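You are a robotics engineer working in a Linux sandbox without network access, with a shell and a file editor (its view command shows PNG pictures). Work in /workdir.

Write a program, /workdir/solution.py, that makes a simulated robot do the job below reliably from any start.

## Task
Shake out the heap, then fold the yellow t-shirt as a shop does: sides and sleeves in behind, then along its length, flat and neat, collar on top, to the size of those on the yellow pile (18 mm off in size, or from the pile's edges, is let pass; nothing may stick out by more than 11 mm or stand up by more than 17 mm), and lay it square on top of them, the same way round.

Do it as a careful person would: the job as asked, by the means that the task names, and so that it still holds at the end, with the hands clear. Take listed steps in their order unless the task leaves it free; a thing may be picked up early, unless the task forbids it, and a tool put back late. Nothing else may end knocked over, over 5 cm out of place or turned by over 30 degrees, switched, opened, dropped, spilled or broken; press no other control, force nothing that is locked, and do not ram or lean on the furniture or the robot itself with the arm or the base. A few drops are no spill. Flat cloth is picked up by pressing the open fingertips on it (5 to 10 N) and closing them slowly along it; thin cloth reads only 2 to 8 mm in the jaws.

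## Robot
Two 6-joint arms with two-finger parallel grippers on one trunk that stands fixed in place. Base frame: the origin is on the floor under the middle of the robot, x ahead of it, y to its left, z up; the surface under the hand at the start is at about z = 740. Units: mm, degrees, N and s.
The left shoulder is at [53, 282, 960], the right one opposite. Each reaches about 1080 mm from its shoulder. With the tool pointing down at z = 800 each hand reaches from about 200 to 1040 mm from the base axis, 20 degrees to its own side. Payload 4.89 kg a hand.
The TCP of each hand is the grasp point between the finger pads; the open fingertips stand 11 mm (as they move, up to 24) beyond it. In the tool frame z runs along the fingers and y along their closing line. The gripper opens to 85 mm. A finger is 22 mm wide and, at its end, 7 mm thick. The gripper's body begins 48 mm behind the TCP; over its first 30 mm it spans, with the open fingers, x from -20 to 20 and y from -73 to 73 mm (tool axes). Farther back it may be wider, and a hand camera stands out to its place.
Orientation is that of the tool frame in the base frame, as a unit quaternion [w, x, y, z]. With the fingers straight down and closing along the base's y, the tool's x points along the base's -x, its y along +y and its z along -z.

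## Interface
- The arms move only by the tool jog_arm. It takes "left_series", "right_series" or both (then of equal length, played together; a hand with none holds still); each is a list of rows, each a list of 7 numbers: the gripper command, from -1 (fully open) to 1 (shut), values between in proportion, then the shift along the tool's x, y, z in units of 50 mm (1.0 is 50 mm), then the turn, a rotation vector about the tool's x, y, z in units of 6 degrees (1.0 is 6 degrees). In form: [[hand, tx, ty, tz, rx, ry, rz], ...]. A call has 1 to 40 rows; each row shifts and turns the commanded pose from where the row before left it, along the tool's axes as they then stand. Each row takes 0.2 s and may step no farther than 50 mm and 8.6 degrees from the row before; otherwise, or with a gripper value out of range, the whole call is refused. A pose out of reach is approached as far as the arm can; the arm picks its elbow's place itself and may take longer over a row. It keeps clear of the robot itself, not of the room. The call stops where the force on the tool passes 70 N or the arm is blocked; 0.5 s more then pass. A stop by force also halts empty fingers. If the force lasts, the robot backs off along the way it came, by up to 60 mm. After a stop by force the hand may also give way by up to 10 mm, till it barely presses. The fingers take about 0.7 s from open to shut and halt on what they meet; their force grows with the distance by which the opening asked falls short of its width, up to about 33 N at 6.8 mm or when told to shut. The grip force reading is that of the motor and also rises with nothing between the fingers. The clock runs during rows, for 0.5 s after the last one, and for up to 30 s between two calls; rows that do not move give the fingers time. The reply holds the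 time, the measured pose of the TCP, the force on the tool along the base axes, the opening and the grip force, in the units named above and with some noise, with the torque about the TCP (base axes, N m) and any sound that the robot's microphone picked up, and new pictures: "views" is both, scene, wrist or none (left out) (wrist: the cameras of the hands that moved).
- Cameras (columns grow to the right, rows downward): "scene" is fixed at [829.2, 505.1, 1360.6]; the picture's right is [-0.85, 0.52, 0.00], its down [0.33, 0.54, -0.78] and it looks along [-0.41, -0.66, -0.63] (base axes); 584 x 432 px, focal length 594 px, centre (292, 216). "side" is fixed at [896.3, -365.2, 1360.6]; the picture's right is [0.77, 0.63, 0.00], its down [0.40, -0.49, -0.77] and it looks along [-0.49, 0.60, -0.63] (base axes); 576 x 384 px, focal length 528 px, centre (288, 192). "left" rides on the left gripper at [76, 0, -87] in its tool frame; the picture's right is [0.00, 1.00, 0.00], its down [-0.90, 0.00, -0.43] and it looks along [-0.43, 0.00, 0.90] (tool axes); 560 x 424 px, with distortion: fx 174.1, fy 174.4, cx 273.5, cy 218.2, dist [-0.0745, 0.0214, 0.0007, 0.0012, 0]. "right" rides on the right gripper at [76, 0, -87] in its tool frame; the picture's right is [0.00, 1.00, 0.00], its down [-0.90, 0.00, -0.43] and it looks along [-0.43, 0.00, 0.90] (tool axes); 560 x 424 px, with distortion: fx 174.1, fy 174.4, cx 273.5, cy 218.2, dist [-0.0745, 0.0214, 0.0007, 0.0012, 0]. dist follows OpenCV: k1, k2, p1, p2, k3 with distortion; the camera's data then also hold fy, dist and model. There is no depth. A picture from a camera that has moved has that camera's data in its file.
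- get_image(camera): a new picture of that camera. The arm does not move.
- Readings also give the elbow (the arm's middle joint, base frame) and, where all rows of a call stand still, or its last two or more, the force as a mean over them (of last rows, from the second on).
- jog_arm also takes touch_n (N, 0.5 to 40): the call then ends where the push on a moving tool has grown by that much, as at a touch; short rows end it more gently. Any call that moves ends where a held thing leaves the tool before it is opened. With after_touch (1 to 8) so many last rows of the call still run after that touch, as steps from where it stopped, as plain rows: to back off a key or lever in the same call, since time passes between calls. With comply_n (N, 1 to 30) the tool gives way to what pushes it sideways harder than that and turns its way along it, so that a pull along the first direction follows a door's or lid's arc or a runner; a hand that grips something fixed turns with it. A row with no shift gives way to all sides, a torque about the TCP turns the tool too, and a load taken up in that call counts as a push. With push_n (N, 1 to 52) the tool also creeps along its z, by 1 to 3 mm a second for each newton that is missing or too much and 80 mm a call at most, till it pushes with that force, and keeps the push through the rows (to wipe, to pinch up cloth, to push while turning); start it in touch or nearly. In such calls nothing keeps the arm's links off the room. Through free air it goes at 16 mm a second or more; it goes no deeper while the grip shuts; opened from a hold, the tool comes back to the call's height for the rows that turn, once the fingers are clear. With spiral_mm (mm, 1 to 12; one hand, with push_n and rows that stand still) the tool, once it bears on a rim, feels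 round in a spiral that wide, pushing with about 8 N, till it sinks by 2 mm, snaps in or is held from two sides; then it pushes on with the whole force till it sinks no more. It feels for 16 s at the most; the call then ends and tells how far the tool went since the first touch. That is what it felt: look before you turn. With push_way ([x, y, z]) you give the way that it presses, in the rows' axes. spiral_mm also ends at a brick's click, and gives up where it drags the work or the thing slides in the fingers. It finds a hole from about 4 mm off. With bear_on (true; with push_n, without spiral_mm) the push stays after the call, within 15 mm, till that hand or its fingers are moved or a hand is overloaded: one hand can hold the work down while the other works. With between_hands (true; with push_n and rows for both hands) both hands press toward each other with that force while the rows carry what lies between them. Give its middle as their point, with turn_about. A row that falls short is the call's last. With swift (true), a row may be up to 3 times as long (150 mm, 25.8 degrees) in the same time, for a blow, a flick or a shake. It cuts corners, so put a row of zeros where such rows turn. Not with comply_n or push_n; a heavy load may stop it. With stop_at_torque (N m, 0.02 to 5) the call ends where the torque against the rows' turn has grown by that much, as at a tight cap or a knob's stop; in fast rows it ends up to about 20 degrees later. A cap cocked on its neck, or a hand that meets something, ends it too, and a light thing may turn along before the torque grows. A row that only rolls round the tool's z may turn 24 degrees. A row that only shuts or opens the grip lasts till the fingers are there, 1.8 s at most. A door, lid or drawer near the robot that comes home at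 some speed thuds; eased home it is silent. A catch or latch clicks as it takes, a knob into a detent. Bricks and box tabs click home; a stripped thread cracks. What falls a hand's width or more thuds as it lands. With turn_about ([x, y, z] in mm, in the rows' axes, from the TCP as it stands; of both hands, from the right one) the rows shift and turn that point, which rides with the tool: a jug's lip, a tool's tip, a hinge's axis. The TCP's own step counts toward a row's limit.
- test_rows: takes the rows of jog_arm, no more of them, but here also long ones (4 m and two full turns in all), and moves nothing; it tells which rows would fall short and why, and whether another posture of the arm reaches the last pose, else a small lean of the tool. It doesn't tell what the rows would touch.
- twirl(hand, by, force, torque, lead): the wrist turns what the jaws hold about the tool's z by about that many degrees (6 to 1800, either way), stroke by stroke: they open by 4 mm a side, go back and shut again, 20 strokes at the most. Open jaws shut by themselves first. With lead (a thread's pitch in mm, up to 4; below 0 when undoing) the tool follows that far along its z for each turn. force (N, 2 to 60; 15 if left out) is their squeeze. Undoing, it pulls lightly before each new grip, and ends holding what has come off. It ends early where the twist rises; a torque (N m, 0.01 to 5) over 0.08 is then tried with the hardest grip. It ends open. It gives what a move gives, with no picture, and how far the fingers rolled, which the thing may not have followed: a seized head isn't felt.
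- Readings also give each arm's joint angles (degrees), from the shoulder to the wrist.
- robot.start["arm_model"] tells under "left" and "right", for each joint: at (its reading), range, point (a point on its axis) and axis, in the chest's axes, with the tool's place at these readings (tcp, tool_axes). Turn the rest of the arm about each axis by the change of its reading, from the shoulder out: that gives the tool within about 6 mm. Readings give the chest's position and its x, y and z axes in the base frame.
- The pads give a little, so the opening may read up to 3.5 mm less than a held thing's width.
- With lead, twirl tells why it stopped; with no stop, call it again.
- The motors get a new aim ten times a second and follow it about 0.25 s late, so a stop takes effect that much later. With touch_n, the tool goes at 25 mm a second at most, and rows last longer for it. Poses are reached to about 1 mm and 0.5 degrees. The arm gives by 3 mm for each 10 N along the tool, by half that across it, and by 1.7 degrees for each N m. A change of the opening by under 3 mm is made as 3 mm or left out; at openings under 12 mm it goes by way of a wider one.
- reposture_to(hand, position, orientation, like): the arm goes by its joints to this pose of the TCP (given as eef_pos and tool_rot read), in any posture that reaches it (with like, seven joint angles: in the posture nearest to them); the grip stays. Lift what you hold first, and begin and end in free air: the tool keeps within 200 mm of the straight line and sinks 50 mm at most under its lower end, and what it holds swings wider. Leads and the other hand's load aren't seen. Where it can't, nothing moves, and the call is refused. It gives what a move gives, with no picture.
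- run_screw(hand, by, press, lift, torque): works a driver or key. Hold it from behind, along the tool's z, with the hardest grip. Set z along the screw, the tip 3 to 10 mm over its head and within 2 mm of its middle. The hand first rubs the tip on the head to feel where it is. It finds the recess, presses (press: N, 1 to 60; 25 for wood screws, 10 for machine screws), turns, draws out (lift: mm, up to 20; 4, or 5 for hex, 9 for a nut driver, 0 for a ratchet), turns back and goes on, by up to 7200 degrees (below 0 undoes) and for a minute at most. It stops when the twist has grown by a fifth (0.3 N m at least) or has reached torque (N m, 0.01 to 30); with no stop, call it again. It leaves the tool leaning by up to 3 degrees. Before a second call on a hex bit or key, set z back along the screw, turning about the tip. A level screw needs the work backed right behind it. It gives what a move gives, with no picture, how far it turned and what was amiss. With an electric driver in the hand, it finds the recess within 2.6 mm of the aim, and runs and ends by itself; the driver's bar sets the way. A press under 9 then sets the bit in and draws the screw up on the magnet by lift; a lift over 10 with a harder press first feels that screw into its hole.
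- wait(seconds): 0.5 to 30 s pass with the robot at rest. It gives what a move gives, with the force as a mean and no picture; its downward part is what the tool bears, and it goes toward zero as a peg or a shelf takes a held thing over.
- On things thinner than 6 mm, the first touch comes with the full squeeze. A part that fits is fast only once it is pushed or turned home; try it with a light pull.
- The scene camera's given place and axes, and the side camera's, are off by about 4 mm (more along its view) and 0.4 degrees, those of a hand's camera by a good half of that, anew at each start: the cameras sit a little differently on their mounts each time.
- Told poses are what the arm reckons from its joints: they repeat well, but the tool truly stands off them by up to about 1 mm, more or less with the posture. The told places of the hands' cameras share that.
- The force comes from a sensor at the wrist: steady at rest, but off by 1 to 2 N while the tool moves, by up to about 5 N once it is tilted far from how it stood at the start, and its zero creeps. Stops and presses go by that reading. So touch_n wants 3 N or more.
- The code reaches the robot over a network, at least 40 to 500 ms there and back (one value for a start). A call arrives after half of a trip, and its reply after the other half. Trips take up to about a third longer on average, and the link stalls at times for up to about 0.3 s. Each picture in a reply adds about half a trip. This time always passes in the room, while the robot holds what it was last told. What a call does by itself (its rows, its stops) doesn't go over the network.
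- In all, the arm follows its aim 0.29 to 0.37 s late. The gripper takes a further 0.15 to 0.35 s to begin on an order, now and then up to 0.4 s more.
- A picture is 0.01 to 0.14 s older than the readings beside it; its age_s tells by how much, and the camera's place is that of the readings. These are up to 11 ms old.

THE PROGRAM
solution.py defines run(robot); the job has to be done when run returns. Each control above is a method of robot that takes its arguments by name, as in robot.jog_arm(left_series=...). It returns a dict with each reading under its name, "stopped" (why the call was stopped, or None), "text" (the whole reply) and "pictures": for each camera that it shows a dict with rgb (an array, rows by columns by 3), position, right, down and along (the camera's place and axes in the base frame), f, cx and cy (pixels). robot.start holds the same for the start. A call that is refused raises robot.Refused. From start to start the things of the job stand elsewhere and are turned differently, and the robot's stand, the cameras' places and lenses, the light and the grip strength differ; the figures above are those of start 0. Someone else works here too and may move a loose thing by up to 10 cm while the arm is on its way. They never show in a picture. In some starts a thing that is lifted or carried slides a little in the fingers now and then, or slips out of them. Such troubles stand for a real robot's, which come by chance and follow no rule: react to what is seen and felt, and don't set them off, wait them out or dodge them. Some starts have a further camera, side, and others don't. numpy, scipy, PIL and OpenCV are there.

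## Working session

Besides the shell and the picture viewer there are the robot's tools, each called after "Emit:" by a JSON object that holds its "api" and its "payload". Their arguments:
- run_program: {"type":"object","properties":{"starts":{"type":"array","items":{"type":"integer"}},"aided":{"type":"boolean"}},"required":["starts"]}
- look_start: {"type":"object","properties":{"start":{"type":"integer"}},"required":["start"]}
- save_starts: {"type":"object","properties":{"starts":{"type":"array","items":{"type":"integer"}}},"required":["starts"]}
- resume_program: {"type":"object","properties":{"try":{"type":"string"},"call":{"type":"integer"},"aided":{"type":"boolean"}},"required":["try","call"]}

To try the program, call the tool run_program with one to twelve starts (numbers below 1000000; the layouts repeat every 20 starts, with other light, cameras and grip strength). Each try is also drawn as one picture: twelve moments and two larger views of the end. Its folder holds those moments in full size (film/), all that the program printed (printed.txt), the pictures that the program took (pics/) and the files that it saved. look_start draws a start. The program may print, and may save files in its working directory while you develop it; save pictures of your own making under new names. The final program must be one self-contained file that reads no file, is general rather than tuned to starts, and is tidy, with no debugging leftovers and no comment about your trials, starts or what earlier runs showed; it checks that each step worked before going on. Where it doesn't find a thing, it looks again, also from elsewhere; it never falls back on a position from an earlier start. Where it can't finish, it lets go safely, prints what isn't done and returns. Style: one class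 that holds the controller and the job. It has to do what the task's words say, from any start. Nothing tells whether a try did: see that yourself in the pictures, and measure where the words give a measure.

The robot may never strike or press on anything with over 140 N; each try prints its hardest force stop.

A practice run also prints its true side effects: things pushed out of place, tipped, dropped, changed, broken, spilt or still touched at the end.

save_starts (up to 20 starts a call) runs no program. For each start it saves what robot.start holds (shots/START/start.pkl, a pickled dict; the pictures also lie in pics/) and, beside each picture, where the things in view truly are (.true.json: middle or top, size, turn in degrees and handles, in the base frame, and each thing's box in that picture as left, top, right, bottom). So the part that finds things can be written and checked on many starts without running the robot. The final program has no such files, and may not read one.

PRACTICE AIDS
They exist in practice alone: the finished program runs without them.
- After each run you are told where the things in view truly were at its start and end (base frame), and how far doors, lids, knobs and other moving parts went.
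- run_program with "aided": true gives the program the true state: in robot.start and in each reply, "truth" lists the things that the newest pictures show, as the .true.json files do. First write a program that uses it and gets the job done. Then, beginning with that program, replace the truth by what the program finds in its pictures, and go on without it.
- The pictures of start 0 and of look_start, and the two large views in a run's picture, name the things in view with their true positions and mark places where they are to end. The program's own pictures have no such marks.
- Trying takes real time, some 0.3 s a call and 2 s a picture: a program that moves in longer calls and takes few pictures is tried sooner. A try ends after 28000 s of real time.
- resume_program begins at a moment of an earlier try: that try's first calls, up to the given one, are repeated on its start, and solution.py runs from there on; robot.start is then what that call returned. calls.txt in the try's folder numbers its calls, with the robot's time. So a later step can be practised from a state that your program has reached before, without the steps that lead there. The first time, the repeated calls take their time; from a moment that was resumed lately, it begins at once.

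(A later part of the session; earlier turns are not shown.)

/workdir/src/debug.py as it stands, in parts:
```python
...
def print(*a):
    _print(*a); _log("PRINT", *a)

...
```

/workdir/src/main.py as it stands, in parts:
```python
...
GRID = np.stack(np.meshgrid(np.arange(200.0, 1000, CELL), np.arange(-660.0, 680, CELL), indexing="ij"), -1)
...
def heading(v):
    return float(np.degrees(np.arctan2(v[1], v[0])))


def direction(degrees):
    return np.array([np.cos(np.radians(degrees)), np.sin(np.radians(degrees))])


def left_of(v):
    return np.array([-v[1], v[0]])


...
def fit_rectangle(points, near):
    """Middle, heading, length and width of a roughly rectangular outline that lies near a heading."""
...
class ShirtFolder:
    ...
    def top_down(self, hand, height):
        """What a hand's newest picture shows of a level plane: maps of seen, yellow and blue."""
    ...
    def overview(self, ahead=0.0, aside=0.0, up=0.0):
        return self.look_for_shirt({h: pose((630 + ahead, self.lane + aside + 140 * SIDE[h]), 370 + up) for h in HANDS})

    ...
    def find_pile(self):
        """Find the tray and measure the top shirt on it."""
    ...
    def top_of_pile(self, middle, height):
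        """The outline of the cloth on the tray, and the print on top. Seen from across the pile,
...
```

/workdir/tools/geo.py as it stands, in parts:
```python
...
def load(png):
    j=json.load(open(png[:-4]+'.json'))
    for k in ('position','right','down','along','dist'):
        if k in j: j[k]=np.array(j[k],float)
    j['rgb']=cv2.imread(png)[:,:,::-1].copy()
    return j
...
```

```bash
cd /workdir && python tools/brief.py $(ls runs | grep -E '^027') | grep -vE "ARCH|HOLD|EDGES|SIDES|PACKET|EMPTY" | cut -c1-150
```

```text
## 027_start100

  12 c6   o0.17 fit0.24 dn   36 FAR p7.2/85.1
  35 c13  o0.27 p85.1/6.1 p4.8/6.1
  86 c28  o0.34 fit0.39 dn   78 TRAIL t p7.7/3.5
 124 c37  o0.41 fit0.45 dn   57 FAR p4.0/85.1
 148 c44  o0.4 p85.1/3.2 p4.8/3.2
 201 c59  o0.37 fit0.45 dn   42 TRAIL t p6.7/6.4
 236 c68  o0.87 fit0.91 dn -168 L482/475/478 W328/322 sl-1 slv2.2/0.3 [cs cs] t p3.2/4.5
 267 c77  o0.89 fit0.89 UP  -87 L469/460/458 W335/312 sl3 slv7.4/2.8 [cs --] t p2.9/3.5
 292 c84  o0.94 fit0.95 dn  -90 L461/476/469 W327/344 sl4 slv6.9/6.3 [cs cs] READY fold_side
 294 c85  o0.94 p3.2/2.9
 311 c90  o0.74 p5.6/3.2
 328 c95  folded top 30
 355 c105 folded top 52
  PRINT The shirt lies folded on the pile.
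DONE t=416 top 39
PATTED Non top 37
END t=450  top 37
## 027_start101

  13 c6   o0.17 fit0.24 dn   36 FAR p6.1/85.1
  36 c13  o0.32 p84.8/4.5 p3.5/4.5
  88 c27  o0.69 fit0.70 dn   75 TRAIL t p7.0/6.4
 122 c34  o0.83 fit0.80 UP   93 L449/430/440 W320/289 sl-2 slv4.2/6.8 [cs cs] t t t p6.7/6.7
 155 c42  o0.89 fit0.84 UP   93 L461/438/455 W324/297 sl-5 slv8.6/6.5 [-s cs] t t p4.5/3.2
 184 c50  o0.91 fit0.88 dn   87 L479/436/457 W338/306 sl-1 slv8.7/7.2 [cs cs] T p5.1/3.5
 219 c59  o0.73 fit0.90 dn    0 L329/363/388 W352/344 sl26 slv0.9/10.2 [cs cs] t p3.8/3.5
 250 c67  o0.92 fit0.99 dn  -90 L471/463/468 W350/348 sl-2 slv7.8/2.8 [cs cs] t p3.5/3.5
 277 c74  o0.95 fit0.97 UP  -87 L457/479/470 W340/346 sl2 slv7.2/7.4 [cs cs] t p3.5/3.5
 306 c82  o0.95 fit0.95 dn  -90 L466/481/473 W334/338 sl6 slv6.3/6.3 [cs c-] t p3.2/3.8
 334 c90  o0.94 fit0.97 UP  -90 L459/477/466 W338/344 sl3 slv6.7/7.0 [cs cs] t p4.8/3.5
 362 c98  o0.95 fit0.96 dn  -93 L473/479/476 W335/345 sl3 slv6.3/6.7 [cs cs] READY fold_side
 364 c99  o0.95 p2.6/3.2
 381 c104 o0.75 p7.0/2.9
 399 c109 folded top 30
 429 c119 folded top 46
  PRINT The shirt lies folded on the pile.
DONE t=491 top 36
PATTED Non top 32
END t=529  top 32
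## 027_start102

  12 c6   o0.17 fit0.26 dn   18 FAR p6.8/85.2
  34 c13  o0.34 p85.2/4.0 p4.4/4.0
  92 c28  o0.61 fit0.81 UP   -3 [cs cs] t t p4.0/7.2
 131 c37  o0.82 fit0.93 dn  -84 L422/450/440 W338/340 sl9 slv4.5/1.8 [cs cs] t p3.6/4.8
 160 c45  o0.97 fit0.98 UP  -93 L469/475/476 W347/342 sl0 slv7.7/7.0 [cs cs] t p4.8/3.6
 186 c52  o0.98 fit0.97 dn  -96 L475/474/476 W344/335 sl3 slv7.5/8.0 [cs cs] READY fold_side
 188 c53  o0.98 p2.8/4.4
 206 c58  o0.75 p4.0/2.4
 223 c63  folded top 29
 252 c73  folded top 42
  PRINT The shirt lies folded on the pile.
DONE t=310 top 31
PATTED Non top 30
END t=344  top 30
## 027_start104

  15 c6   o0.17 fit0.24 dn   36 FAR p4.8/85.3
  40 c13  o0.3 p85.3/6.1 p5.7/5.2
 100 c28  o0.46 fit0.57 dn   60 TRAIL t p3.6/7.1
 134 c37  o0.81 fit0.80 UP    0 L444/439/475 W346/341 sl-26 slv0.6/0.4 [-- -s] T FAR p5.7/84.8
 160 c44  o0.4 p85.3/4.4 p4.0/4.4
 214 c58  o0.55 fit0.56 dn  -63 TRAIL t p6.1/3.6
 253 c67  o0.83 fit0.83 UP -111 L383/452/410 W342/334 sl-2 slv7.5/2.9 [-s cs] t p6.7/6.3
 283 c75  o0.87 fit0.87 UP  -81 L403/467/432 W341/333 sl-0 slv7.7/3.5 [-s c-] T FAR p4.0/84.8
 313 c82  o0.33 p85.3/6.1 p4.4/6.1
 367 c96  o0.38 fit0.51 dn  -51 TRAIL t p4.8/5.2
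 405 c105 o0.7 fit0.77 UP  168 L475/430/416 W345/310 sl-9 slv0.4/0.0 [-- --] T FAR p4.8/84.8
 436 c112 o0.32 p85.3/3.6 p4.4/3.1
 499 c126 o0.68 fit0.63 dn  -69 TRAIL t p4.4/2.1
 538 c133 o0.91 fit0.96 UP  -90 L458/468/460 W338/337 sl-1 slv7.0/2.2 [cs cs] t p3.1/4.0
 566 c140 o0.97 fit0.99 dn  -93 L477/469/472 W345/342 sl-1 slv7.6/6.8 [cs cs] READY fold_side
 568 c141 o0.97 p2.7/2.7
 586 c146 o0.75 p5.2/4.8
  PRINT CAP dev cap
END t=602  top -15
## 027_start105

  14 c6   o0.17 fit0.26 dn   39 FAR p7.6/85.1
  39 c13  o0.28 p85.1/4.4 p5.3/4.4
  96 c27  o0.67 fit0.68 dn   72 TRAIL t p3.2/3.2
 128 c34  o0.9 fit0.90 UP   96 L458/471/463 W333/315 sl-0 slv3.4/7.3 [cs cs] t t t p3.2/3.2
 155 c41  o0.98 fit0.98 dn   96 L472/474/470 W346/344 sl2 slv6.7/8.5 [cs cs] READY fold_side
 156 c42  o0.98 p2.3/3.2
 174 c47  o0.79 p2.3/4.4
 192 c52  folded top 30
 224 c62  folded top 48
  PRINT The shirt lies folded on the pile.
DONE t=287 top 30
PATTED Non top 30
END t=324  top 30
## 027_start106

  14 c6   o0.17 fit0.25 dn   39 FAR p6.0/85.2
  39 c13  o0.31 p84.8/4.4 p4.4/4.4
  97 c27  o0.68 fit0.69 dn   69 TRAIL t p3.6/4.8
 133 c34  o0.89 fit0.91 UP  105 L453/471/456 W344/317 sl2 slv3.9/8.0 [-s cs] t t p4.4/3.6
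 161 c41  o0.98 fit0.99 dn   93 L479/479/481 W351/344 sl1 slv7.8/8.4 [cs cs] READY fold_side
 163 c42  o0.98 p2.9/2.9
 181 c47  o0.77 p3.2/2.3
 200 c52  folded top 28
 234 c62  folded top 47
  PRINT The shirt lies folded on the pile.
DONE t=299 top 31
PATTED Non top 28
END t=338  top 28
## 027_start107

  12 c6   o0.17 fit0.27 dn -141 FAR p7.2/85.3
  36 c13  o0.29 p85.0/6.5 p3.2/6.1
  90 c27  o0.72 fit0.91 UP    0 L366/384/377 W348/348 sl5 slv1.7/3.8 [cs cs] t t p3.6/6.5
 122 c35  o0.8 fit0.94 dn  -87 L418/378/401 W347/350 sl-10 slv9.9/0.3 [cs cs] t p3.2/4.0
 149 c42  o0.97 fit0.99 UP  -93 L470/476/473 W350/342 sl3 slv7.3/8.4 [cs cs] t p3.6/2.9
 178 c49  o0.97 fit1.00 dn  -93 L481/471/477 W348/348 sl-1 slv8.2/6.9 [cs cs] READY fold_side
 180 c50  o0.97 p2.5/2.5
 198 c55  o0.77 p3.2/3.6
 215 c60  folded top 36
 242 c70  folded top 39
  PRINT The shirt lies folded on the pile.
DONE t=302 top 32
PATTED Non top 30
END t=337  top 30
## 027_start111

  14 c6   o0.17 fit0.27 dn -144 FAR p6.0/85.3
  37 c13  o0.29 p85.3/3.6 p4.3/3.6
  90 c28  o0.68 fit0.68 dn  -72 TRAIL t p4.1/4.1
 125 c35  o0.92 fit0.97 UP  -90 L456/468/457 W340/335 sl1 slv6.7/3.1 [cs cs] t p2.8/4.3
 152 c43  o0.96 fit0.99 dn  -90 L474/472/473 W342/350 sl-1 slv6.9/5.8 [cs cs] t p3.2/4.1
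 178 c50  o0.95 fit0.96 UP  -87 L453/475/465 W331/337 sl1 slv7.1/5.8 [cs cs] t p3.2/3.6
 206 c58  o0.92 fit0.94 dn  -90 L453/465/461 W324/340 sl6 slv6.0/5.0 [cs cs] t p4.1/4.1
 233 c66  o0.9 fit0.90 UP  -87 L427/468/448 W316/337 sl9 slv6.7/6.0 [cs cs] t p3.2/4.1
 264 c74  o0.91 fit0.91 UP  -84 L423/476/447 W331/337 sl5 slv6.7/7.2 [cs cs] t p3.6/5.2
 293 c82  o0.92 fit0.93 dn  -93 L463/471/469 W328/337 sl4 slv4.4/4.7 [cs cs] t p3.6/3.2
 321 c90  o0.93 fit0.93 UP  -90 L447/469/459 W328/332 sl3 slv6.5/6.7 [cs cs] T p3.2/6.9
 362 c99  o0.72 fit0.89 dn    3 L364/324/385 W345/344 sl-24 slv8.2/1.0 [cs cs] t p4.3/5.2
 393 c107 o0.82 fit0.94 UP  -90 L418/356/392 W346/348 sl-16 slv13.9/0.6 [cs cs] t p2.8/4.3
 422 c115 o0.88 fit0.96 UP  -87 L420/377/424 W348/345 sl-22 slv19.9/0.9 [cs cs] t p3.6/4.8
 450 c123 o0.97 fit0.98 dn  -93 L474/468/472 W342/339 sl-1 slv6.6/7.1 [cs cs] READY fold_side
 451 c124 o0.97 p4.1/6.0
 470 c129 o0.75 p2.8/2.4
 488 c134 folded top 26
 517 c144 folded top 40
  PRINT The shirt lies folded on the pile.
DONE t=580 top 30
  PRINT CAP dev cap
END t=601  top 29
## 027_start112

  14 c6   o0.17 fit0.26 dn -147 FAR p6.5/85.3
  38 c13  o0.32 p85.3/4.7 p3.6/4.3
  99 c27  o0.64 fit0.70 dn    9 TRAIL t p2.9/3.2
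 134 c35  o0.9 fit0.92 UP  -84 L457/469/460 W331/324 sl2 slv7.3/1.4 [-s c-] T FAR p4.0/85.3
 162 c42  o0.35 p85.3/2.9 p3.6/2.9
 219 c56  o0.68 fit0.63 dn  -75 TRAIL t p5.8/3.2
 255 c63  o0.87 fit0.90 UP  -84 L449/461/452 W332/320 sl-3 slv5.2/1.8 [-s cs] t p4.3/6.1
 285 c70  o0.88 fit0.90 UP  -81 L434/463/453 W333/332 sl-1 slv7.0/2.0 [-s cs] t p4.0/4.3
 314 c77  o0.91 fit0.94 UP  -84 L457/463/458 W341/327 sl-3 slv7.7/2.4 [-s cs] t p4.0/4.0
 343 c84  o0.89 fit0.91 UP  -84 L424/463/441 W346/331 sl-4 slv8.1/2.3 [-s cs] t p3.6/5.0
 374 c91  o0.88 fit0.89 UP  -84 L416/460/434 W346/333 sl-3 slv8.2/2.4 [-s cs] T p5.0/3.2
 408 c100 o0.76 fit0.90 UP    0 L364/394/376 W350/352 sl8 slv2.4/4.8 [-s cs] t t p6.8/4.3
 438 c107 o0.89 fit0.96 dn   87 L400/445/442 W349/340 sl17 slv0.2/16.3 [cs cs] t t t p3.6/4.3
 466 c114 o0.98 fit0.99 UP   96 L472/471/472 W349/346 sl-0 slv6.4/7.6 [cs cs] t t t p3.2/3.6
 494 c121 o0.98 fit0.99 dn   96 L473/473/473 W347/340 sl-1 slv7.5/7.1 [cs cs] READY fold_side
 496 c122 o0.98 p3.2/5.8
 516 c127 o0.76 p2.2/2.2
 534 c132 folded top 35
 565 c142 folded top 44
  PRINT CAP dev cap
END t=605  top 32
## 027_start113

  12 c6   o0.17 fit0.26 dn -144 FAR p7.9/85.2
  35 c13  o0.3 p85.2/4.1 p3.6/4.1
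  85 c27  o0.64 fit0.65 dn  -72 TRAIL t p2.4/3.1
 121 c35  o0.94 fit0.98 UP  -84 L462/482/471 W342/343 sl3 slv6.9/3.6 [cs cs] t p5.3/4.3
 148 c43  o0.98 fit0.99 dn  -93 L484/474/478 W344/340 sl-1 slv8.2/6.9 [cs cs] READY fold_side
 150 c44  o0.98 p3.6/2.9
 167 c49  o0.76 p4.3/2.9
 184 c54  folded top 27
 212 c64  folded top 44
  PRINT The shirt lies folded on the pile.
DONE t=271 top 31
PATTED Non top 30
END t=305  top 30
## 027_start114

  12 c6   o0.17 fit0.25 dn -144 FAR p8.0/85.2
  36 c13  o0.28 p85.2/7.6 p3.6/6.8
  90 c27  o0.42 fit0.51 dn  -45 TRAIL t p6.0/4.4
 123 c35  o0.91 fit0.94 UP -108 L439/479/455 W346/333 sl1 slv5.8/5.3 [-s cs] t p3.6/4.4
 149 c42  o0.93 fit0.93 UP  -87 L448/483/459 W346/329 sl-1 slv7.0/7.6 [-s cs] t p4.0/3.6
 176 c49  o0.93 fit0.94 UP  -87 L447/478/460 W346/331 sl1 slv7.2/7.3 [-s cs] t p4.4/4.0
 205 c57  o0.95 fit0.96 UP  -87 L457/479/464 W345/332 sl2 slv7.3/7.0 [cs cs] t p2.4/3.2
 232 c65  o0.94 fit0.95 dn  -90 L460/474/472 W338/332 sl0 slv7.3/6.6 [cs cs] READY fold_side
 233 c66  o0.94 p3.2/3.6
 250 c71  o0.76 p2.4/4.0
 267 c76  folded top 31
 295 c86  folded top 55
  PRINT Beginning again: the shirt's edges do not meet those of the pile. take_off_pile
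 397 c115 o0.25 fit0.37 dn   78 FAR p4.8/85.2
 422 c122 o0.27 p84.8/4.0 p3.2/4.0
 484 c136 o0.57 fit0.61 dn   24 TRAIL t p3.6/5.6
 519 c144 o0.89 fit0.93 dn  -84 L454/471/458 W335/331 sl-1 slv6.2/2.6 [cs cs] t p3.2/4.0
 545 c152 o0.93 fit0.93 UP  -87 L453/471/460 W336/327 sl1 slv7.4/6.0 [cs cs] t p3.6/4.8
 572 c160 o0.88 fit0.86 dn  -84 L427/471/445 W345/329 sl-2 slv5.7/6.8 [c- cs] T t p4.4/2.0
 601 c168 o0.9 fit0.89 dn  -93 L425/475/456 W316/338 sl9 slv5.9/6.8 [cs cs] T
  PRINT CAP dev cap
END t=601  top -12
## 027_start117

  13 c6   o0.17 fit0.27 dn -144 FAR p6.8/85.2
  36 c13  o0.3 p85.2/3.2 p4.8/3.2
  88 c28  o0.64 fit0.80 UP    0 [cs cs] t t p5.6/5.6
 125 c37  o0.82 fit0.95 dn  -87 L418/459/472 W349/348 sl23 slv0.9/6.8 [cs cs] t p4.4/5.2
 154 c46  o0.82 fit0.94 dn  -87 L410/465/445 W345/348 sl15 slv1.1/5.1 [cs cs] t p4.4/3.6
 180 c54  o0.98 fit1.00 UP  -90 L481/485/483 W350/341 sl2 slv7.4/8.0 [cs cs] t p3.2/4.8
 205 c61  o0.98 fit1.00 dn  -93 L482/478/481 W349/347 sl0 slv7.3/7.3 [cs cs] READY fold_side
 207 c62  o0.98 p2.4/4.4
 225 c67  o0.76 p4.0/2.4
 242 c72  folded top 27
 270 c82  folded top 37
  PRINT The shirt lies folded on the pile.
DONE t=331 top 31
PATTED Non top 29
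END t=366  top 29
```

```bash
cd /workdir && python tools/brief.py $(ls runs | grep -E '^026') | grep -E "^##|fit" | sed -E 's/ p[0-9.]+\/[0-9.]+//g; s/ c[0-9]+ +/ /' | cut -c1-120
```

```text
## 026_start82
  12 o0.17 fit0.26 dn -141 FAR
  84 o0.64 fit0.69 dn   18 TRAIL t
 114 o0.94 fit0.98 UP  -87 L471/477/471 W344/337 sl1 slv7.3/3.9 [cs cs] t
 140 o0.98 fit0.98 dn  -90 L481/473/479 W348/340 sl-1 slv8.0/7.3 [cs cs] READY fold_side
## 026_start83
  13 o0.17 fit0.26 dn -144 FAR
 100 o0.65 fit0.66 dn   15 TRAIL t
 135 o0.92 fit0.96 UP  -87 L460/478/462 W336/336 sl0 slv7.1/3.9 [cs cs] t
 162 o0.98 fit0.97 dn  -93 L480/476/476 W340/335 sl1 slv7.6/7.4 [cs cs] READY fold_side
## 026_start84
  13 o0.17 fit0.23 dn   36 FAR
  89 o0.32 fit0.41 dn   39 TRAIL t
 126 o0.92 fit0.98 dn -168 L486/479/478 W342/338 sl-0 slv6.0/0.5 [cs c-] t t T FAR
 216 o0.55 fit0.57 UP  -54 TRAIL t
 251 o0.85 fit0.89 dn  -87 L428/458/440 W326/329 sl1 slv6.4/4.2 [-s cs] t
 281 o0.95 fit0.95 dn  -90 L458/466/471 W333/336 sl2 slv7.0/7.9 [cs cs] READY fold_side
## 026_start88
  13 o0.17 fit0.26 dn -150 FAR
  87 o0.63 fit0.72 dn   18 [-- cs] t t
 119 o0.93 fit0.95 UP -111 L444/478/458 W333/343 sl4 slv6.9/6.8 [cs cs] t
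 144 o0.94 fit0.95 UP  -93 L452/478/463 W332/332 sl4 slv6.8/7.5 [cs cs] t
 171 o0.96 fit0.94 dn  -93 L472/477/477 W333/326 sl2 slv6.7/7.6 [cs cs] t
 198 o0.96 fit0.94 dn  -96 L473/474/479 W334/326 sl1 slv7.1/7.9 [cs -s] t
 225 o0.93 fit0.90 UP  -90 L456/476/459 W322/320 sl1 slv6.8/7.6 [cs cs] t
 252 o0.89 fit0.87 dn  -90 L431/468/455 W313/330 sl9 slv5.4/7.0 [cs cs] T
 287 o0.72 fit0.88 dn    0 L344/348/341 W346/340 sl-1 slv3.5/4.0 [cs cs] t
 316 o0.92 fit0.98 dn  -90 L469/460/465 W342/344 sl-0 slv7.8/3.1 [cs cs] t
 342 o0.94 fit0.95 UP  -87 L451/477/466 W328/343 sl4 slv6.7/6.9 [cs cs] t
 372 o0.95 fit0.97 UP  -87 L454/480/470 W333/346 sl5 slv6.6/7.6 [cs cs] t
 399 o0.95 fit0.95 dn  -90 L469/474/473 W332/342 sl4 slv6.8/7.1 [cs cs] READY fold_side
## 026_start89
  14 o0.17 fit0.24 dn   33 FAR
 100 o0.55 fit0.52 dn  -90 TRAIL t
 136 o0.68 fit0.68 UP   12 L437/434/475 W277/304 sl-4 slv0.0/0.0 [-- --] T FAR
 222 o0.65 fit0.64 dn  -66 TRAIL t
 253 o0.92 fit0.98 UP  -87 L464/467/462 W346/340 sl0 slv7.5/3.4 [cs cs] t
 281 o0.97 fit0.99 dn  -90 L477/471/471 W348/344 sl-0 slv8.4/7.5 [cs cs] READY fold_side
## 026_start90
  13 o0.17 fit0.27 dn -144 FAR
  90 o0.66 fit0.73 dn   18 [-- cs] t t
 128 o0.96 fit0.97 UP -108 L452/480/463 W340/342 sl5 slv6.8/8.2 [cs cs] t
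 155 o0.96 fit0.96 UP  -90 L457/474/464 W345/336 sl1 slv7.6/8.1 [cs cs] t
 183 o0.97 fit0.95 dn  -90 L473/475/477 W332/335 sl2 slv7.4/7.5 [cs cs] READY fold_side
## 026_start93
  12 o0.17 fit0.26 dn -147 FAR
  90 o0.6 fit0.59 dn  -57 TRAIL t
 124 o0.94 fit0.97 UP  -93 L467/469/469 W348/333 sl2 slv7.3/5.6 [cs cs] t
 150 o0.99 fit0.99 dn  -96 L480/478/478 W350/346 sl0 slv7.8/7.5 [cs cs] READY fold_side
## 026_start94
  12 o0.17 fit0.26 dn -147 FAR
  89 o0.62 fit0.78 dn   -6 [c- cs] t t T FAR
 167 o0.23 fit0.36 dn   -3 TRAIL t
 201 o0.49 fit0.62 dn    9 [c- c-] T FAR
 285 o0.67 fit0.62 dn  -69 TRAIL t
 319 o0.88 fit0.89 dn  -84 L412/468/438 W340/329 sl-1 slv7.3/4.5 [-s cs] t
 348 o0.93 fit0.94 dn  -87 L448/470/458 W343/337 sl-2 slv7.8/7.0 [-s cs] t
 377 o0.92 fit0.88 dn  -90 L416/472/469 W345/318 sl2 slv7.6/7.0 [-s cs] T
 409 o0.75 fit0.89 dn    3 L349/351/356 W349/348 sl-2 slv4.1/4.0 [cs cs] t
 440 o0.9 fit0.97 dn  -90 L464/449/460 W344/342 sl-2 slv7.2/3.8 [cs cs] t
 466 o0.96 fit0.97 UP  -93 L467/475/471 W344/338 sl1 slv7.3/6.7 [-s cs] t
 496 o0.97 fit0.97 UP  -93 L477/475/476 W344/336 sl2 slv7.9/7.0 [cs cs] t
 523 o0.98 fit0.98 dn  -93 L473/477/475 W346/342 sl2 slv7.0/7.5 [cs cs] READY fold_side
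## 026_start95
  15 o0.17 fit0.27 dn -144 FAR
  98 o0.7 fit0.89 UP    0 L347/354/352 W342/340 sl1 slv1.8/2.6 [cs cs] t t
 134 o0.86 fit0.97 dn  -87 L454/425/442 W344/346 sl-6 slv7.4/1.5 [cs cs] t
 163 o0.92 fit0.94 UP  -84 L446/479/469 W330/340 sl4 slv5.8/5.9 [cs cs] t
 192 o0.93 fit0.94 UP  -87 L453/479/473 W328/338 sl4 slv6.1/6.2 [cs cs] t
 222 o0.95 fit0.97 dn  -93 L476/476/480 W341/333 sl0 slv6.5/5.7 [cs cs] t
 254 o0.9 fit0.88 UP  -84 L447/479/470 W331/320 sl0 slv6.1/5.3 [-s cs] T
 288 o0.73 fit0.88 dn   -3 L352/396/457 W346/342 sl41 slv1.2/10.5 [cs cs] t
 322 o0.9 fit0.97 UP  -93 L457/457/460 W344/345 sl-1 slv6.4/3.1 [cs cs] t
 351 o0.96 fit0.98 dn  -90 L461/477/475 W344/345 sl-0 slv7.0/6.2 [cs cs] READY fold_side
## 026_start96
  14 o0.17 fit0.24 dn   33 FAR
  92 o0.58 fit0.61 dn   63 TRAIL t
 128 o0.79 fit0.72 UP  162 L366/490/388 W388/365 sl18 slv0.2/7.1 [c- --] T FAR
 212 o0.54 fit0.58 UP  -54 TRAIL t
 249 o0.87 fit0.88 dn  -84 L389/460/439 W347/337 sl0 slv7.5/4.3 [-s cs] t
 278 o0.97 fit0.96 dn  -87 L452/480/467 W343/336 sl2 slv7.5/8.3 [cs cs] t
 306 o0.99 fit0.99 UP  -93 L479/475/477 W350/343 sl-2 slv8.3/7.8 [cs cs] t
 334 o0.99 fit0.99 dn  -93 L476/481/477 W354/348 sl1 slv7.8/7.7 [cs cs] READY fold_side
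## 026_start98
  12 o0.17 fit0.25 dn   33 FAR
  89 o0.33 fit0.35 dn   48 TRAIL t
 130 o0.86 fit0.88 dn -165 L476/436/464 W329/300 sl-2 slv6.8/2.2 [cs cs] t t t t T FAR
 212 o0.66 fit0.66 dn   72 TRAIL t
 254 o0.84 fit0.85 UP   93 L449/449/445 W321/303 sl3 slv2.1/7.0 [cs cs] t t t
 283 o0.92 fit0.95 UP   93 L470/475/463 W339/331 sl0 slv3.5/7.1 [cs cs] t t t
 311 o0.97 fit0.98 dn   93 L463/469/464 W343/338 sl2 slv6.7/8.2 [cs cs] READY fold_side
## 026_start99
  12 o0.17 fit0.27 dn   21 FAR
  87 o0.66 fit0.73 dn   84 L412/300/397 W341/296 sl1 slv0.4/0.0 [c- --] T FAR
 166 o0.61 fit0.68 dn  -60 TRAIL t
 199 o0.97 fit0.99 dn -165 L487/482/481 W341/340 sl0 slv6.9/5.9 [cs cs] t t t t T
 229 o0.73 fit0.88 dn    0 L390/350/442 W352/346 sl-41 slv12.4/1.3 [cs cs] t
 260 o0.93 fit0.98 dn  -90 L474/457/465 W352/344 sl-1 slv8.2/3.2 [cs -s] t
 286 o0.97 fit0.98 UP  -93 L470/481/476 W349/340 sl1 slv7.7/7.4 [cs cs] t
 313 o0.98 fit0.99 dn  -96 L487/481/484 W350/345 sl1 slv7.7/7.0 [cs cs] READY fold_side
```

```bash
cd /workdir && cat tools/seq.py; sed -n 1,30p tools/height.py; cat tools/smoke.py; ls runs/027_start111/pics | head -20
```

```text
"""usage: seq.py out tile_px first last run...  : one row per run of the top-down two-hand views"""
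import sys,glob,os; sys.path.insert(0,'/workdir/tools')
from geo import *
def top(l,r,px,B):
    B=dict(B,res=(B['y1']-B['y0'])/px)
    cl,cr=load(l),load(r); a,b=ortho(cl,z=746,**B),ortho(cr,z=746,**B)
    mid=int((B['y1']-(cl['position'][1]+cr['position'][1])/2)/B['res']); b[:,:mid]=a[:,:mid]
    return b[:,:,::-1].copy()
def pairs(run):
    return [(l,l.replace('_left','_right')) for l in sorted(glob.glob(f'{run}/pics/*_left.png')) if os.path.exists(l.replace('_left','_right'))][2:]
if __name__=='__main__':
    out,px,first,last=sys.argv[1],int(sys.argv[2]),int(sys.argv[3]),int(sys.argv[4])
    B=dict(x0=310,x1=930,y0=-140,y1=520); rows=[]
    for run in sys.argv[5:]:
        ims=[]
        for l,r in pairs('runs/'+run)[first:last or None]:
            im=top(l,r,px,B); t=run.split('start')[1]+':'+os.path.basename(l)[:3]
            cv2.putText(im,t,(3,14),0,0.45,(0,0,0),3); cv2.putText(im,t,(3,14),0,0.45,(255,255,255),1); ims.append(im)
        if ims: rows.append(np.hstack(ims))
    W=max(r.shape[1] for r in rows)
    cv2.imwrite(out,np.vstack([np.pad(r,((0,2),(0,W-r.shape[1]),(0,0))) for r in rows]))
"""usage: height.py out run... : plane-sweep height map of the pile at the end"""
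import sys,glob,re,ast; sys.path.insert(0,'/workdir/tools')
from geo import *
def sweep(cams,c,turn,zs,res=1.5,half=150,win=5.0):
    t=np.radians(turn); a=np.array([np.cos(t),np.sin(t)]); l=np.array([-a[1],a[0]])
    s=np.arange(half,-half,-res); P=c+s[:,None,None]*a+s[None,:,None]*l
    feats=[]
    for cam in cams:
        g=np.log(cam['rgb'].astype('f4').sum(2)+20)
        d=cv2.GaussianBlur(g,(0,0),0.8)-cv2.GaussianBlur(g,(0,0),4)
        feats.append(d/np.sqrt(cv2.GaussianBlur(d*d,(0,0),4)+1e-5))
    vol=[]
    for z in zs:
        W=[];M=[]
        for cam,f in zip(cams,feats):
            u,v=project(cam,np.dstack([P,np.full(P.shape[:2],z)]))
            W.append(cv2.remap(f,u.astype('f4'),v.astype('f4'),cv2.INTER_LINEAR)); M.append(((u>0)&(v>0)&(u<559)&(v<423)).astype('f4'))
        sc=0;n=1e-3
        for i in range(len(W)):
            for j in range(i):
                m=M[i]*M[j]; sc=sc+W[i]*W[j]*m; n=n+m
        vol.append(cv2.GaussianBlur((sc/n).astype('f4'),(0,0),win/res))
    vol=np.array(vol); k=vol.argmax(0)
    H=zs[k]; cam=cams[0]; u,v=project(cam,np.dstack([P,cv2.medianBlur(H.astype('f4'),5)]))
    return H,vol.max(0),cv2.remap(cam['rgb'],u.astype('f4'),v.astype('f4'),cv2.INTER_LINEAR)
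if __name__=='__main__':
    cols=[]
    for r in sys.argv[2:]:
        d='runs/'+r; log=open(d+'/log.txt').read()
        p=ast.literal_eval(re.findall(r"< measure_pile (\{.*\})",log)[0]); c=np.array(p['middle'])
"""Runs solution.py on a kinematic fake that replays the pictures of an earlier run."""
import sys,glob,os,runpy; sys.path.insert(0,'/workdir/tools')
from fake import *
import geo
run=sys.argv[1]; Q={h:[p for p in sorted(glob.glob(f'/workdir/runs/{run}/pics/*_{h}.png')) if not os.path.basename(p).startswith('000')] for h in ('left','right')}
class F(Fake):
    def jog_arm(s,**k):
        r=Fake.jog_arm(s,**k); r['text']=''
        if k.get('views')=='wrist':
            if not all(Q.values()): raise TimeoutError('pics')
            r['pictures']={h:geo.load(Q[h].pop(0)) for h in Q if h+'_series' in k}
        return r
os.chdir('/workdir/tmp'); runpy.run_path('/workdir/solution.py')['run'](F(0))
000_left.json
000_left.png
000_right.json
000_right.png
000_scene.json
000_scene.png
000_side.json
000_side.png
001_left.json
001_left.png
001_right.json
001_right.png
002_right.json
002_right.png
003_right.json
003_right.png
005_right.json
005_right.png
006_right.json
006_right.png
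```

```bash
cd /workdir && cat > tools/replay.py <<'EOF'
"""Offline perception on the stored pictures of a run."""
import sys,glob,os,re,ast; sys.path.insert(0,'/workdir/tools'); sys.path.insert(0,'/workdir/src')
import geo, numpy as np, main as M
class R(M.ShirtFolder):
    def __init__(s,run):
        s.d='/workdir/runs/'+run; s.wood={}; s.tray=np.zeros(M.GRID.shape[:2],bool); s.state={'t':0}; s.lane=200; s.berth={}; s.on_pile=False
        g={}
        for p in sorted(glob.glob(s.d+'/pics/*.png')):
            n,h=os.path.basename(p)[:-4].split('_')
            if int(n) and h in M.HANDS: g.setdefault(int(n),{})[h]=p
        s.groups=[g[k] for k in sorted(g)]; s.k=0
        s.log=open(s.d+'/log.txt').read() if os.path.exists(s.d+'/log.txt') else ''
    def look(s,goals,height):
        g=s.groups[s.k]; s.k+=1
        s.state['pictures']={h:geo.load(p) for h,p in g.items()}
        return [s.top_down(h,height) for h in goals]
    def move(s,*a,**k): pass
    def shifted(s,*a,**k): pass
    def solos(s):
        k=[i for i,g in enumerate(s.groups) if list(g)==['right']]
        return k[::4]
EOF
cat > tools/t1.py <<'EOF'
from replay import *
import cv2
def axis(p):
    w,v=np.linalg.eigh(np.cov(p.T)); return M.heading(v[:,1])
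for run in sys.argv[1:]:
    f=R(run); so=f.solos()
    if len(so)<3: continue
    f.find_pile(); f.k=so[1]-1; f.find_pile(); p=f.pile
    f.k=so[2]; o,logo=f.top_of_pile(p.middle,M.PILE+21)
    r=M.fit_rectangle(o,p.turn); ax=np.array([M.direction(p.turn),M.left_of(M.direction(p.turn))]).T
    s='%s fit rot %.1f mid %s L%.0f W%.0f logo rot %.1f (pile logo %.1f)'%(run,r.turn-p.turn,((r.middle-p.middle)@ax).round(),r.length,r.width,(axis(logo)-p.turn)%180-90,(axis(p.logo)-p.turn)%180-90)
    m=re.findall(r"PILE (\{.*\})",f.log); e=re.findall(r"DONE t=\d+ (\{.*\})",f.log)
    if m and e:
        P=ast.literal_eval(m[0]); T=ast.literal_eval(e[0]); K=(np.array(T['corners'])[:,:2]-p.middle)@ax
        q={(k[0]>0,k[1]>0):k for k in K}; fl,fr,cl,cr=q[(False,True)],q[(False,False)],q[(True,True)],q[(True,False)]
        s+=' | true sides %.1f fold %.1f mid %s'%(np.degrees(((cl-fl)[1]/(cl-fl)[0]+(cr-fr)[1]/(cr-fr)[0])/2),np.degrees(-(fl-fr)[0]/(fl-fr)[1]),K.mean(0).round())
    print(s)
EOF
cd tools && python t1.py $(ls ../runs | grep -E '^02[67]')
```

```text
026_start82 fit rot 0.9 mid [-11.  -9.] L232 W199 logo rot 6.9 (pile logo 0.3) | true sides -0.0 fold 2.9 mid [-4. -6.]
026_start83 fit rot -1.1 mid [ -8. -11.] L239 W210 logo rot 4.7 (pile logo 1.0) | true sides -0.2 fold -0.5 mid [ -4. -11.]
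026_start84 fit rot 1.7 mid [-5. -1.] L240 W202 logo rot -6.5 (pile logo -0.6) | true sides -1.0 fold -1.5 mid [-12.  -4.]
026_start88 fit rot 0.7 mid [-10.  -0.] L239 W214 logo rot -0.1 (pile logo -2.9)
026_start89 fit rot -1.7 mid [-10.  -9.] L241 W207 logo rot 2.8 (pile logo 1.1) | true sides -1.4 fold -4.7 mid [-8. -8.]
026_start90 fit rot 0.4 mid [-11.  -5.] L252 W216 logo rot -0.2 (pile logo -2.7) | true sides 2.9 fold 0.9 mid [-11.  -5.]
026_start93 fit rot 0.8 mid [-10.  -5.] L244 W206 logo rot 3.2 (pile logo -0.4) | true sides 1.6 fold 3.7 mid [-5. -8.]
026_start95 fit rot 1.4 mid [-19.  -4.] L230 W203 logo rot 2.4 (pile logo -0.7) | true sides -0.8 fold -2.3 mid [-10.  -6.]
026_start96 fit rot -2.2 mid [-10.  -4.] L235 W199 logo rot -0.9 (pile logo -0.2) | true sides -2.0 fold -3.5 mid [-5. -2.]
026_start98 fit rot 2.1 mid [-8.  1.] L236 W197 logo rot 2.1 (pile logo -0.7) | true sides 3.6 fold 3.8 mid [-4.  5.]
026_start99 fit rot 3.1 mid [-14.  -2.] L235 W212 logo rot 6.4 (pile logo 0.4) | true sides 2.9 fold 2.9 mid [-13.  -4.]
027_start100 fit rot -1.7 mid [-11.  -4.] L241 W210 logo rot 0.7 (pile logo -0.3) | true sides -1.6 fold -1.3 mid [-13.  -4.]
027_start101 fit rot -1.2 mid [-13.  -5.] L226 W215 logo rot -2.1 (pile logo -1.5) | true sides -2.2 fold 0.5 mid [-15.  -5.]
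027_start102 fit rot 3.3 mid [-11.  -0.] L234 W205 logo rot 4.8 (pile logo -1.2) | true sides 2.4 fold 2.4 mid [-9. -1.]
027_start105 fit rot -0.8 mid [-9. -6.] L242 W222 logo rot -3.1 (pile logo -0.3) | true sides 0.1 fold -1.3 mid [-9. -5.]
027_start106 fit rot -2.0 mid [-10.  -2.] L250 W218 logo rot -1.5 (pile logo -2.4) | true sides -4.6 fold -2.3 mid [-11.  -5.]
027_start107 fit rot 0.4 mid [-12.   0.] L236 W215 logo rot 3.0 (pile logo 0.2) | true sides 0.6 fold -1.2 mid [-10.   3.]
027_start111 fit rot -5.9 mid [-14.  -8.] L239 W206 logo rot -1.4 (pile logo -1.6) | true sides -5.4 fold -4.0 mid [-8. -9.]
027_start113 fit rot -0.0 mid [-13.  -0.] L242 W212 logo rot 2.5 (pile logo -0.2) | true sides -1.3 fold -1.1 mid [-6. -3.]
027_start114 fit rot 2.8 mid [-18.  -3.] L241 W218 logo rot 7.4 (pile logo -0.7)
027_start117 fit rot 0.1 mid [-14.  -1.] L240 W218 logo rot -2.3 (pile logo -0.6) | true sides -0.2 fold -2.8 mid [-15.   0.]
```

```bash
cd /workdir && cat > tools/t2.py <<'EOF'
from replay import *
for run in sys.argv[1:]:
    f=R(run); f.find_pile()
    os_=re.findall(r"< (find_shirt|look_at_folded) .*'lies_open': ([\d.]+)",f.log)
    pairs=[i for i,g in enumerate(f.groups) if len(g)==2 and i>=f.k]
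    out=[]
    for (n,o),i in zip(os_,pairs):
        if n!='find_shirt': break
        if float(o)<0.8: continue
        f.k=i; s=f.overview(); out.append('%s:%.1f'%(o,len(s.points)*4/1000))
    print(run,' '.join(out))
EOF
cd tools && python t2.py $(ls ../runs | grep -E '^027')
```

```text
027_start100 0.87:155.8 0.89:160.0 0.94:168.8 0.94:168.9
027_start101 0.83:148.8 0.89:159.9 0.91:164.0 0.92:166.5 0.95:171.3 0.95:169.1 0.94:169.5 0.95:170.7 0.95:170.8
027_start102 0.82:145.6 0.97:174.3 0.98:174.1 0.98:174.7
027_start104 0.81:143.7 0.83:147.4 0.87:154.4 0.91:163.5 0.97:174.2 0.97:174.7
027_start105 0.9:161.2 0.98:174.4 0.98:174.4
027_start106 0.89:162.1 0.98:178.9 0.98:179.4
027_start107 0.8:146.1 0.97:176.6 0.97:177.0 0.97:177.0
027_start111 0.92:162.9 0.96:171.9 0.95:167.2 0.92:162.8 0.9:159.3 0.91:161.9 0.92:162.4 0.93:163.6 0.82:146.1 0.88:156.4 0.97:171.7 0.97:172.0
027_start112 0.9:159.7 0.87:154.8 0.88:157.0 0.91:162.2 0.89:158.4 0.88:156.8 0.89:158.7 0.98:174.0 0.98:174.4 0.98:174.5
027_start113 0.94:169.2 0.98:176.7 0.98:176.8
027_start114 0.91:162.4 0.93:167.7 0.93:167.8 0.95:170.1 0.94:169.7 0.94:169.8
027_start117 0.82:149.6 0.82:149.3 0.98:179.2 0.98:178.3 0.98:178.7
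```

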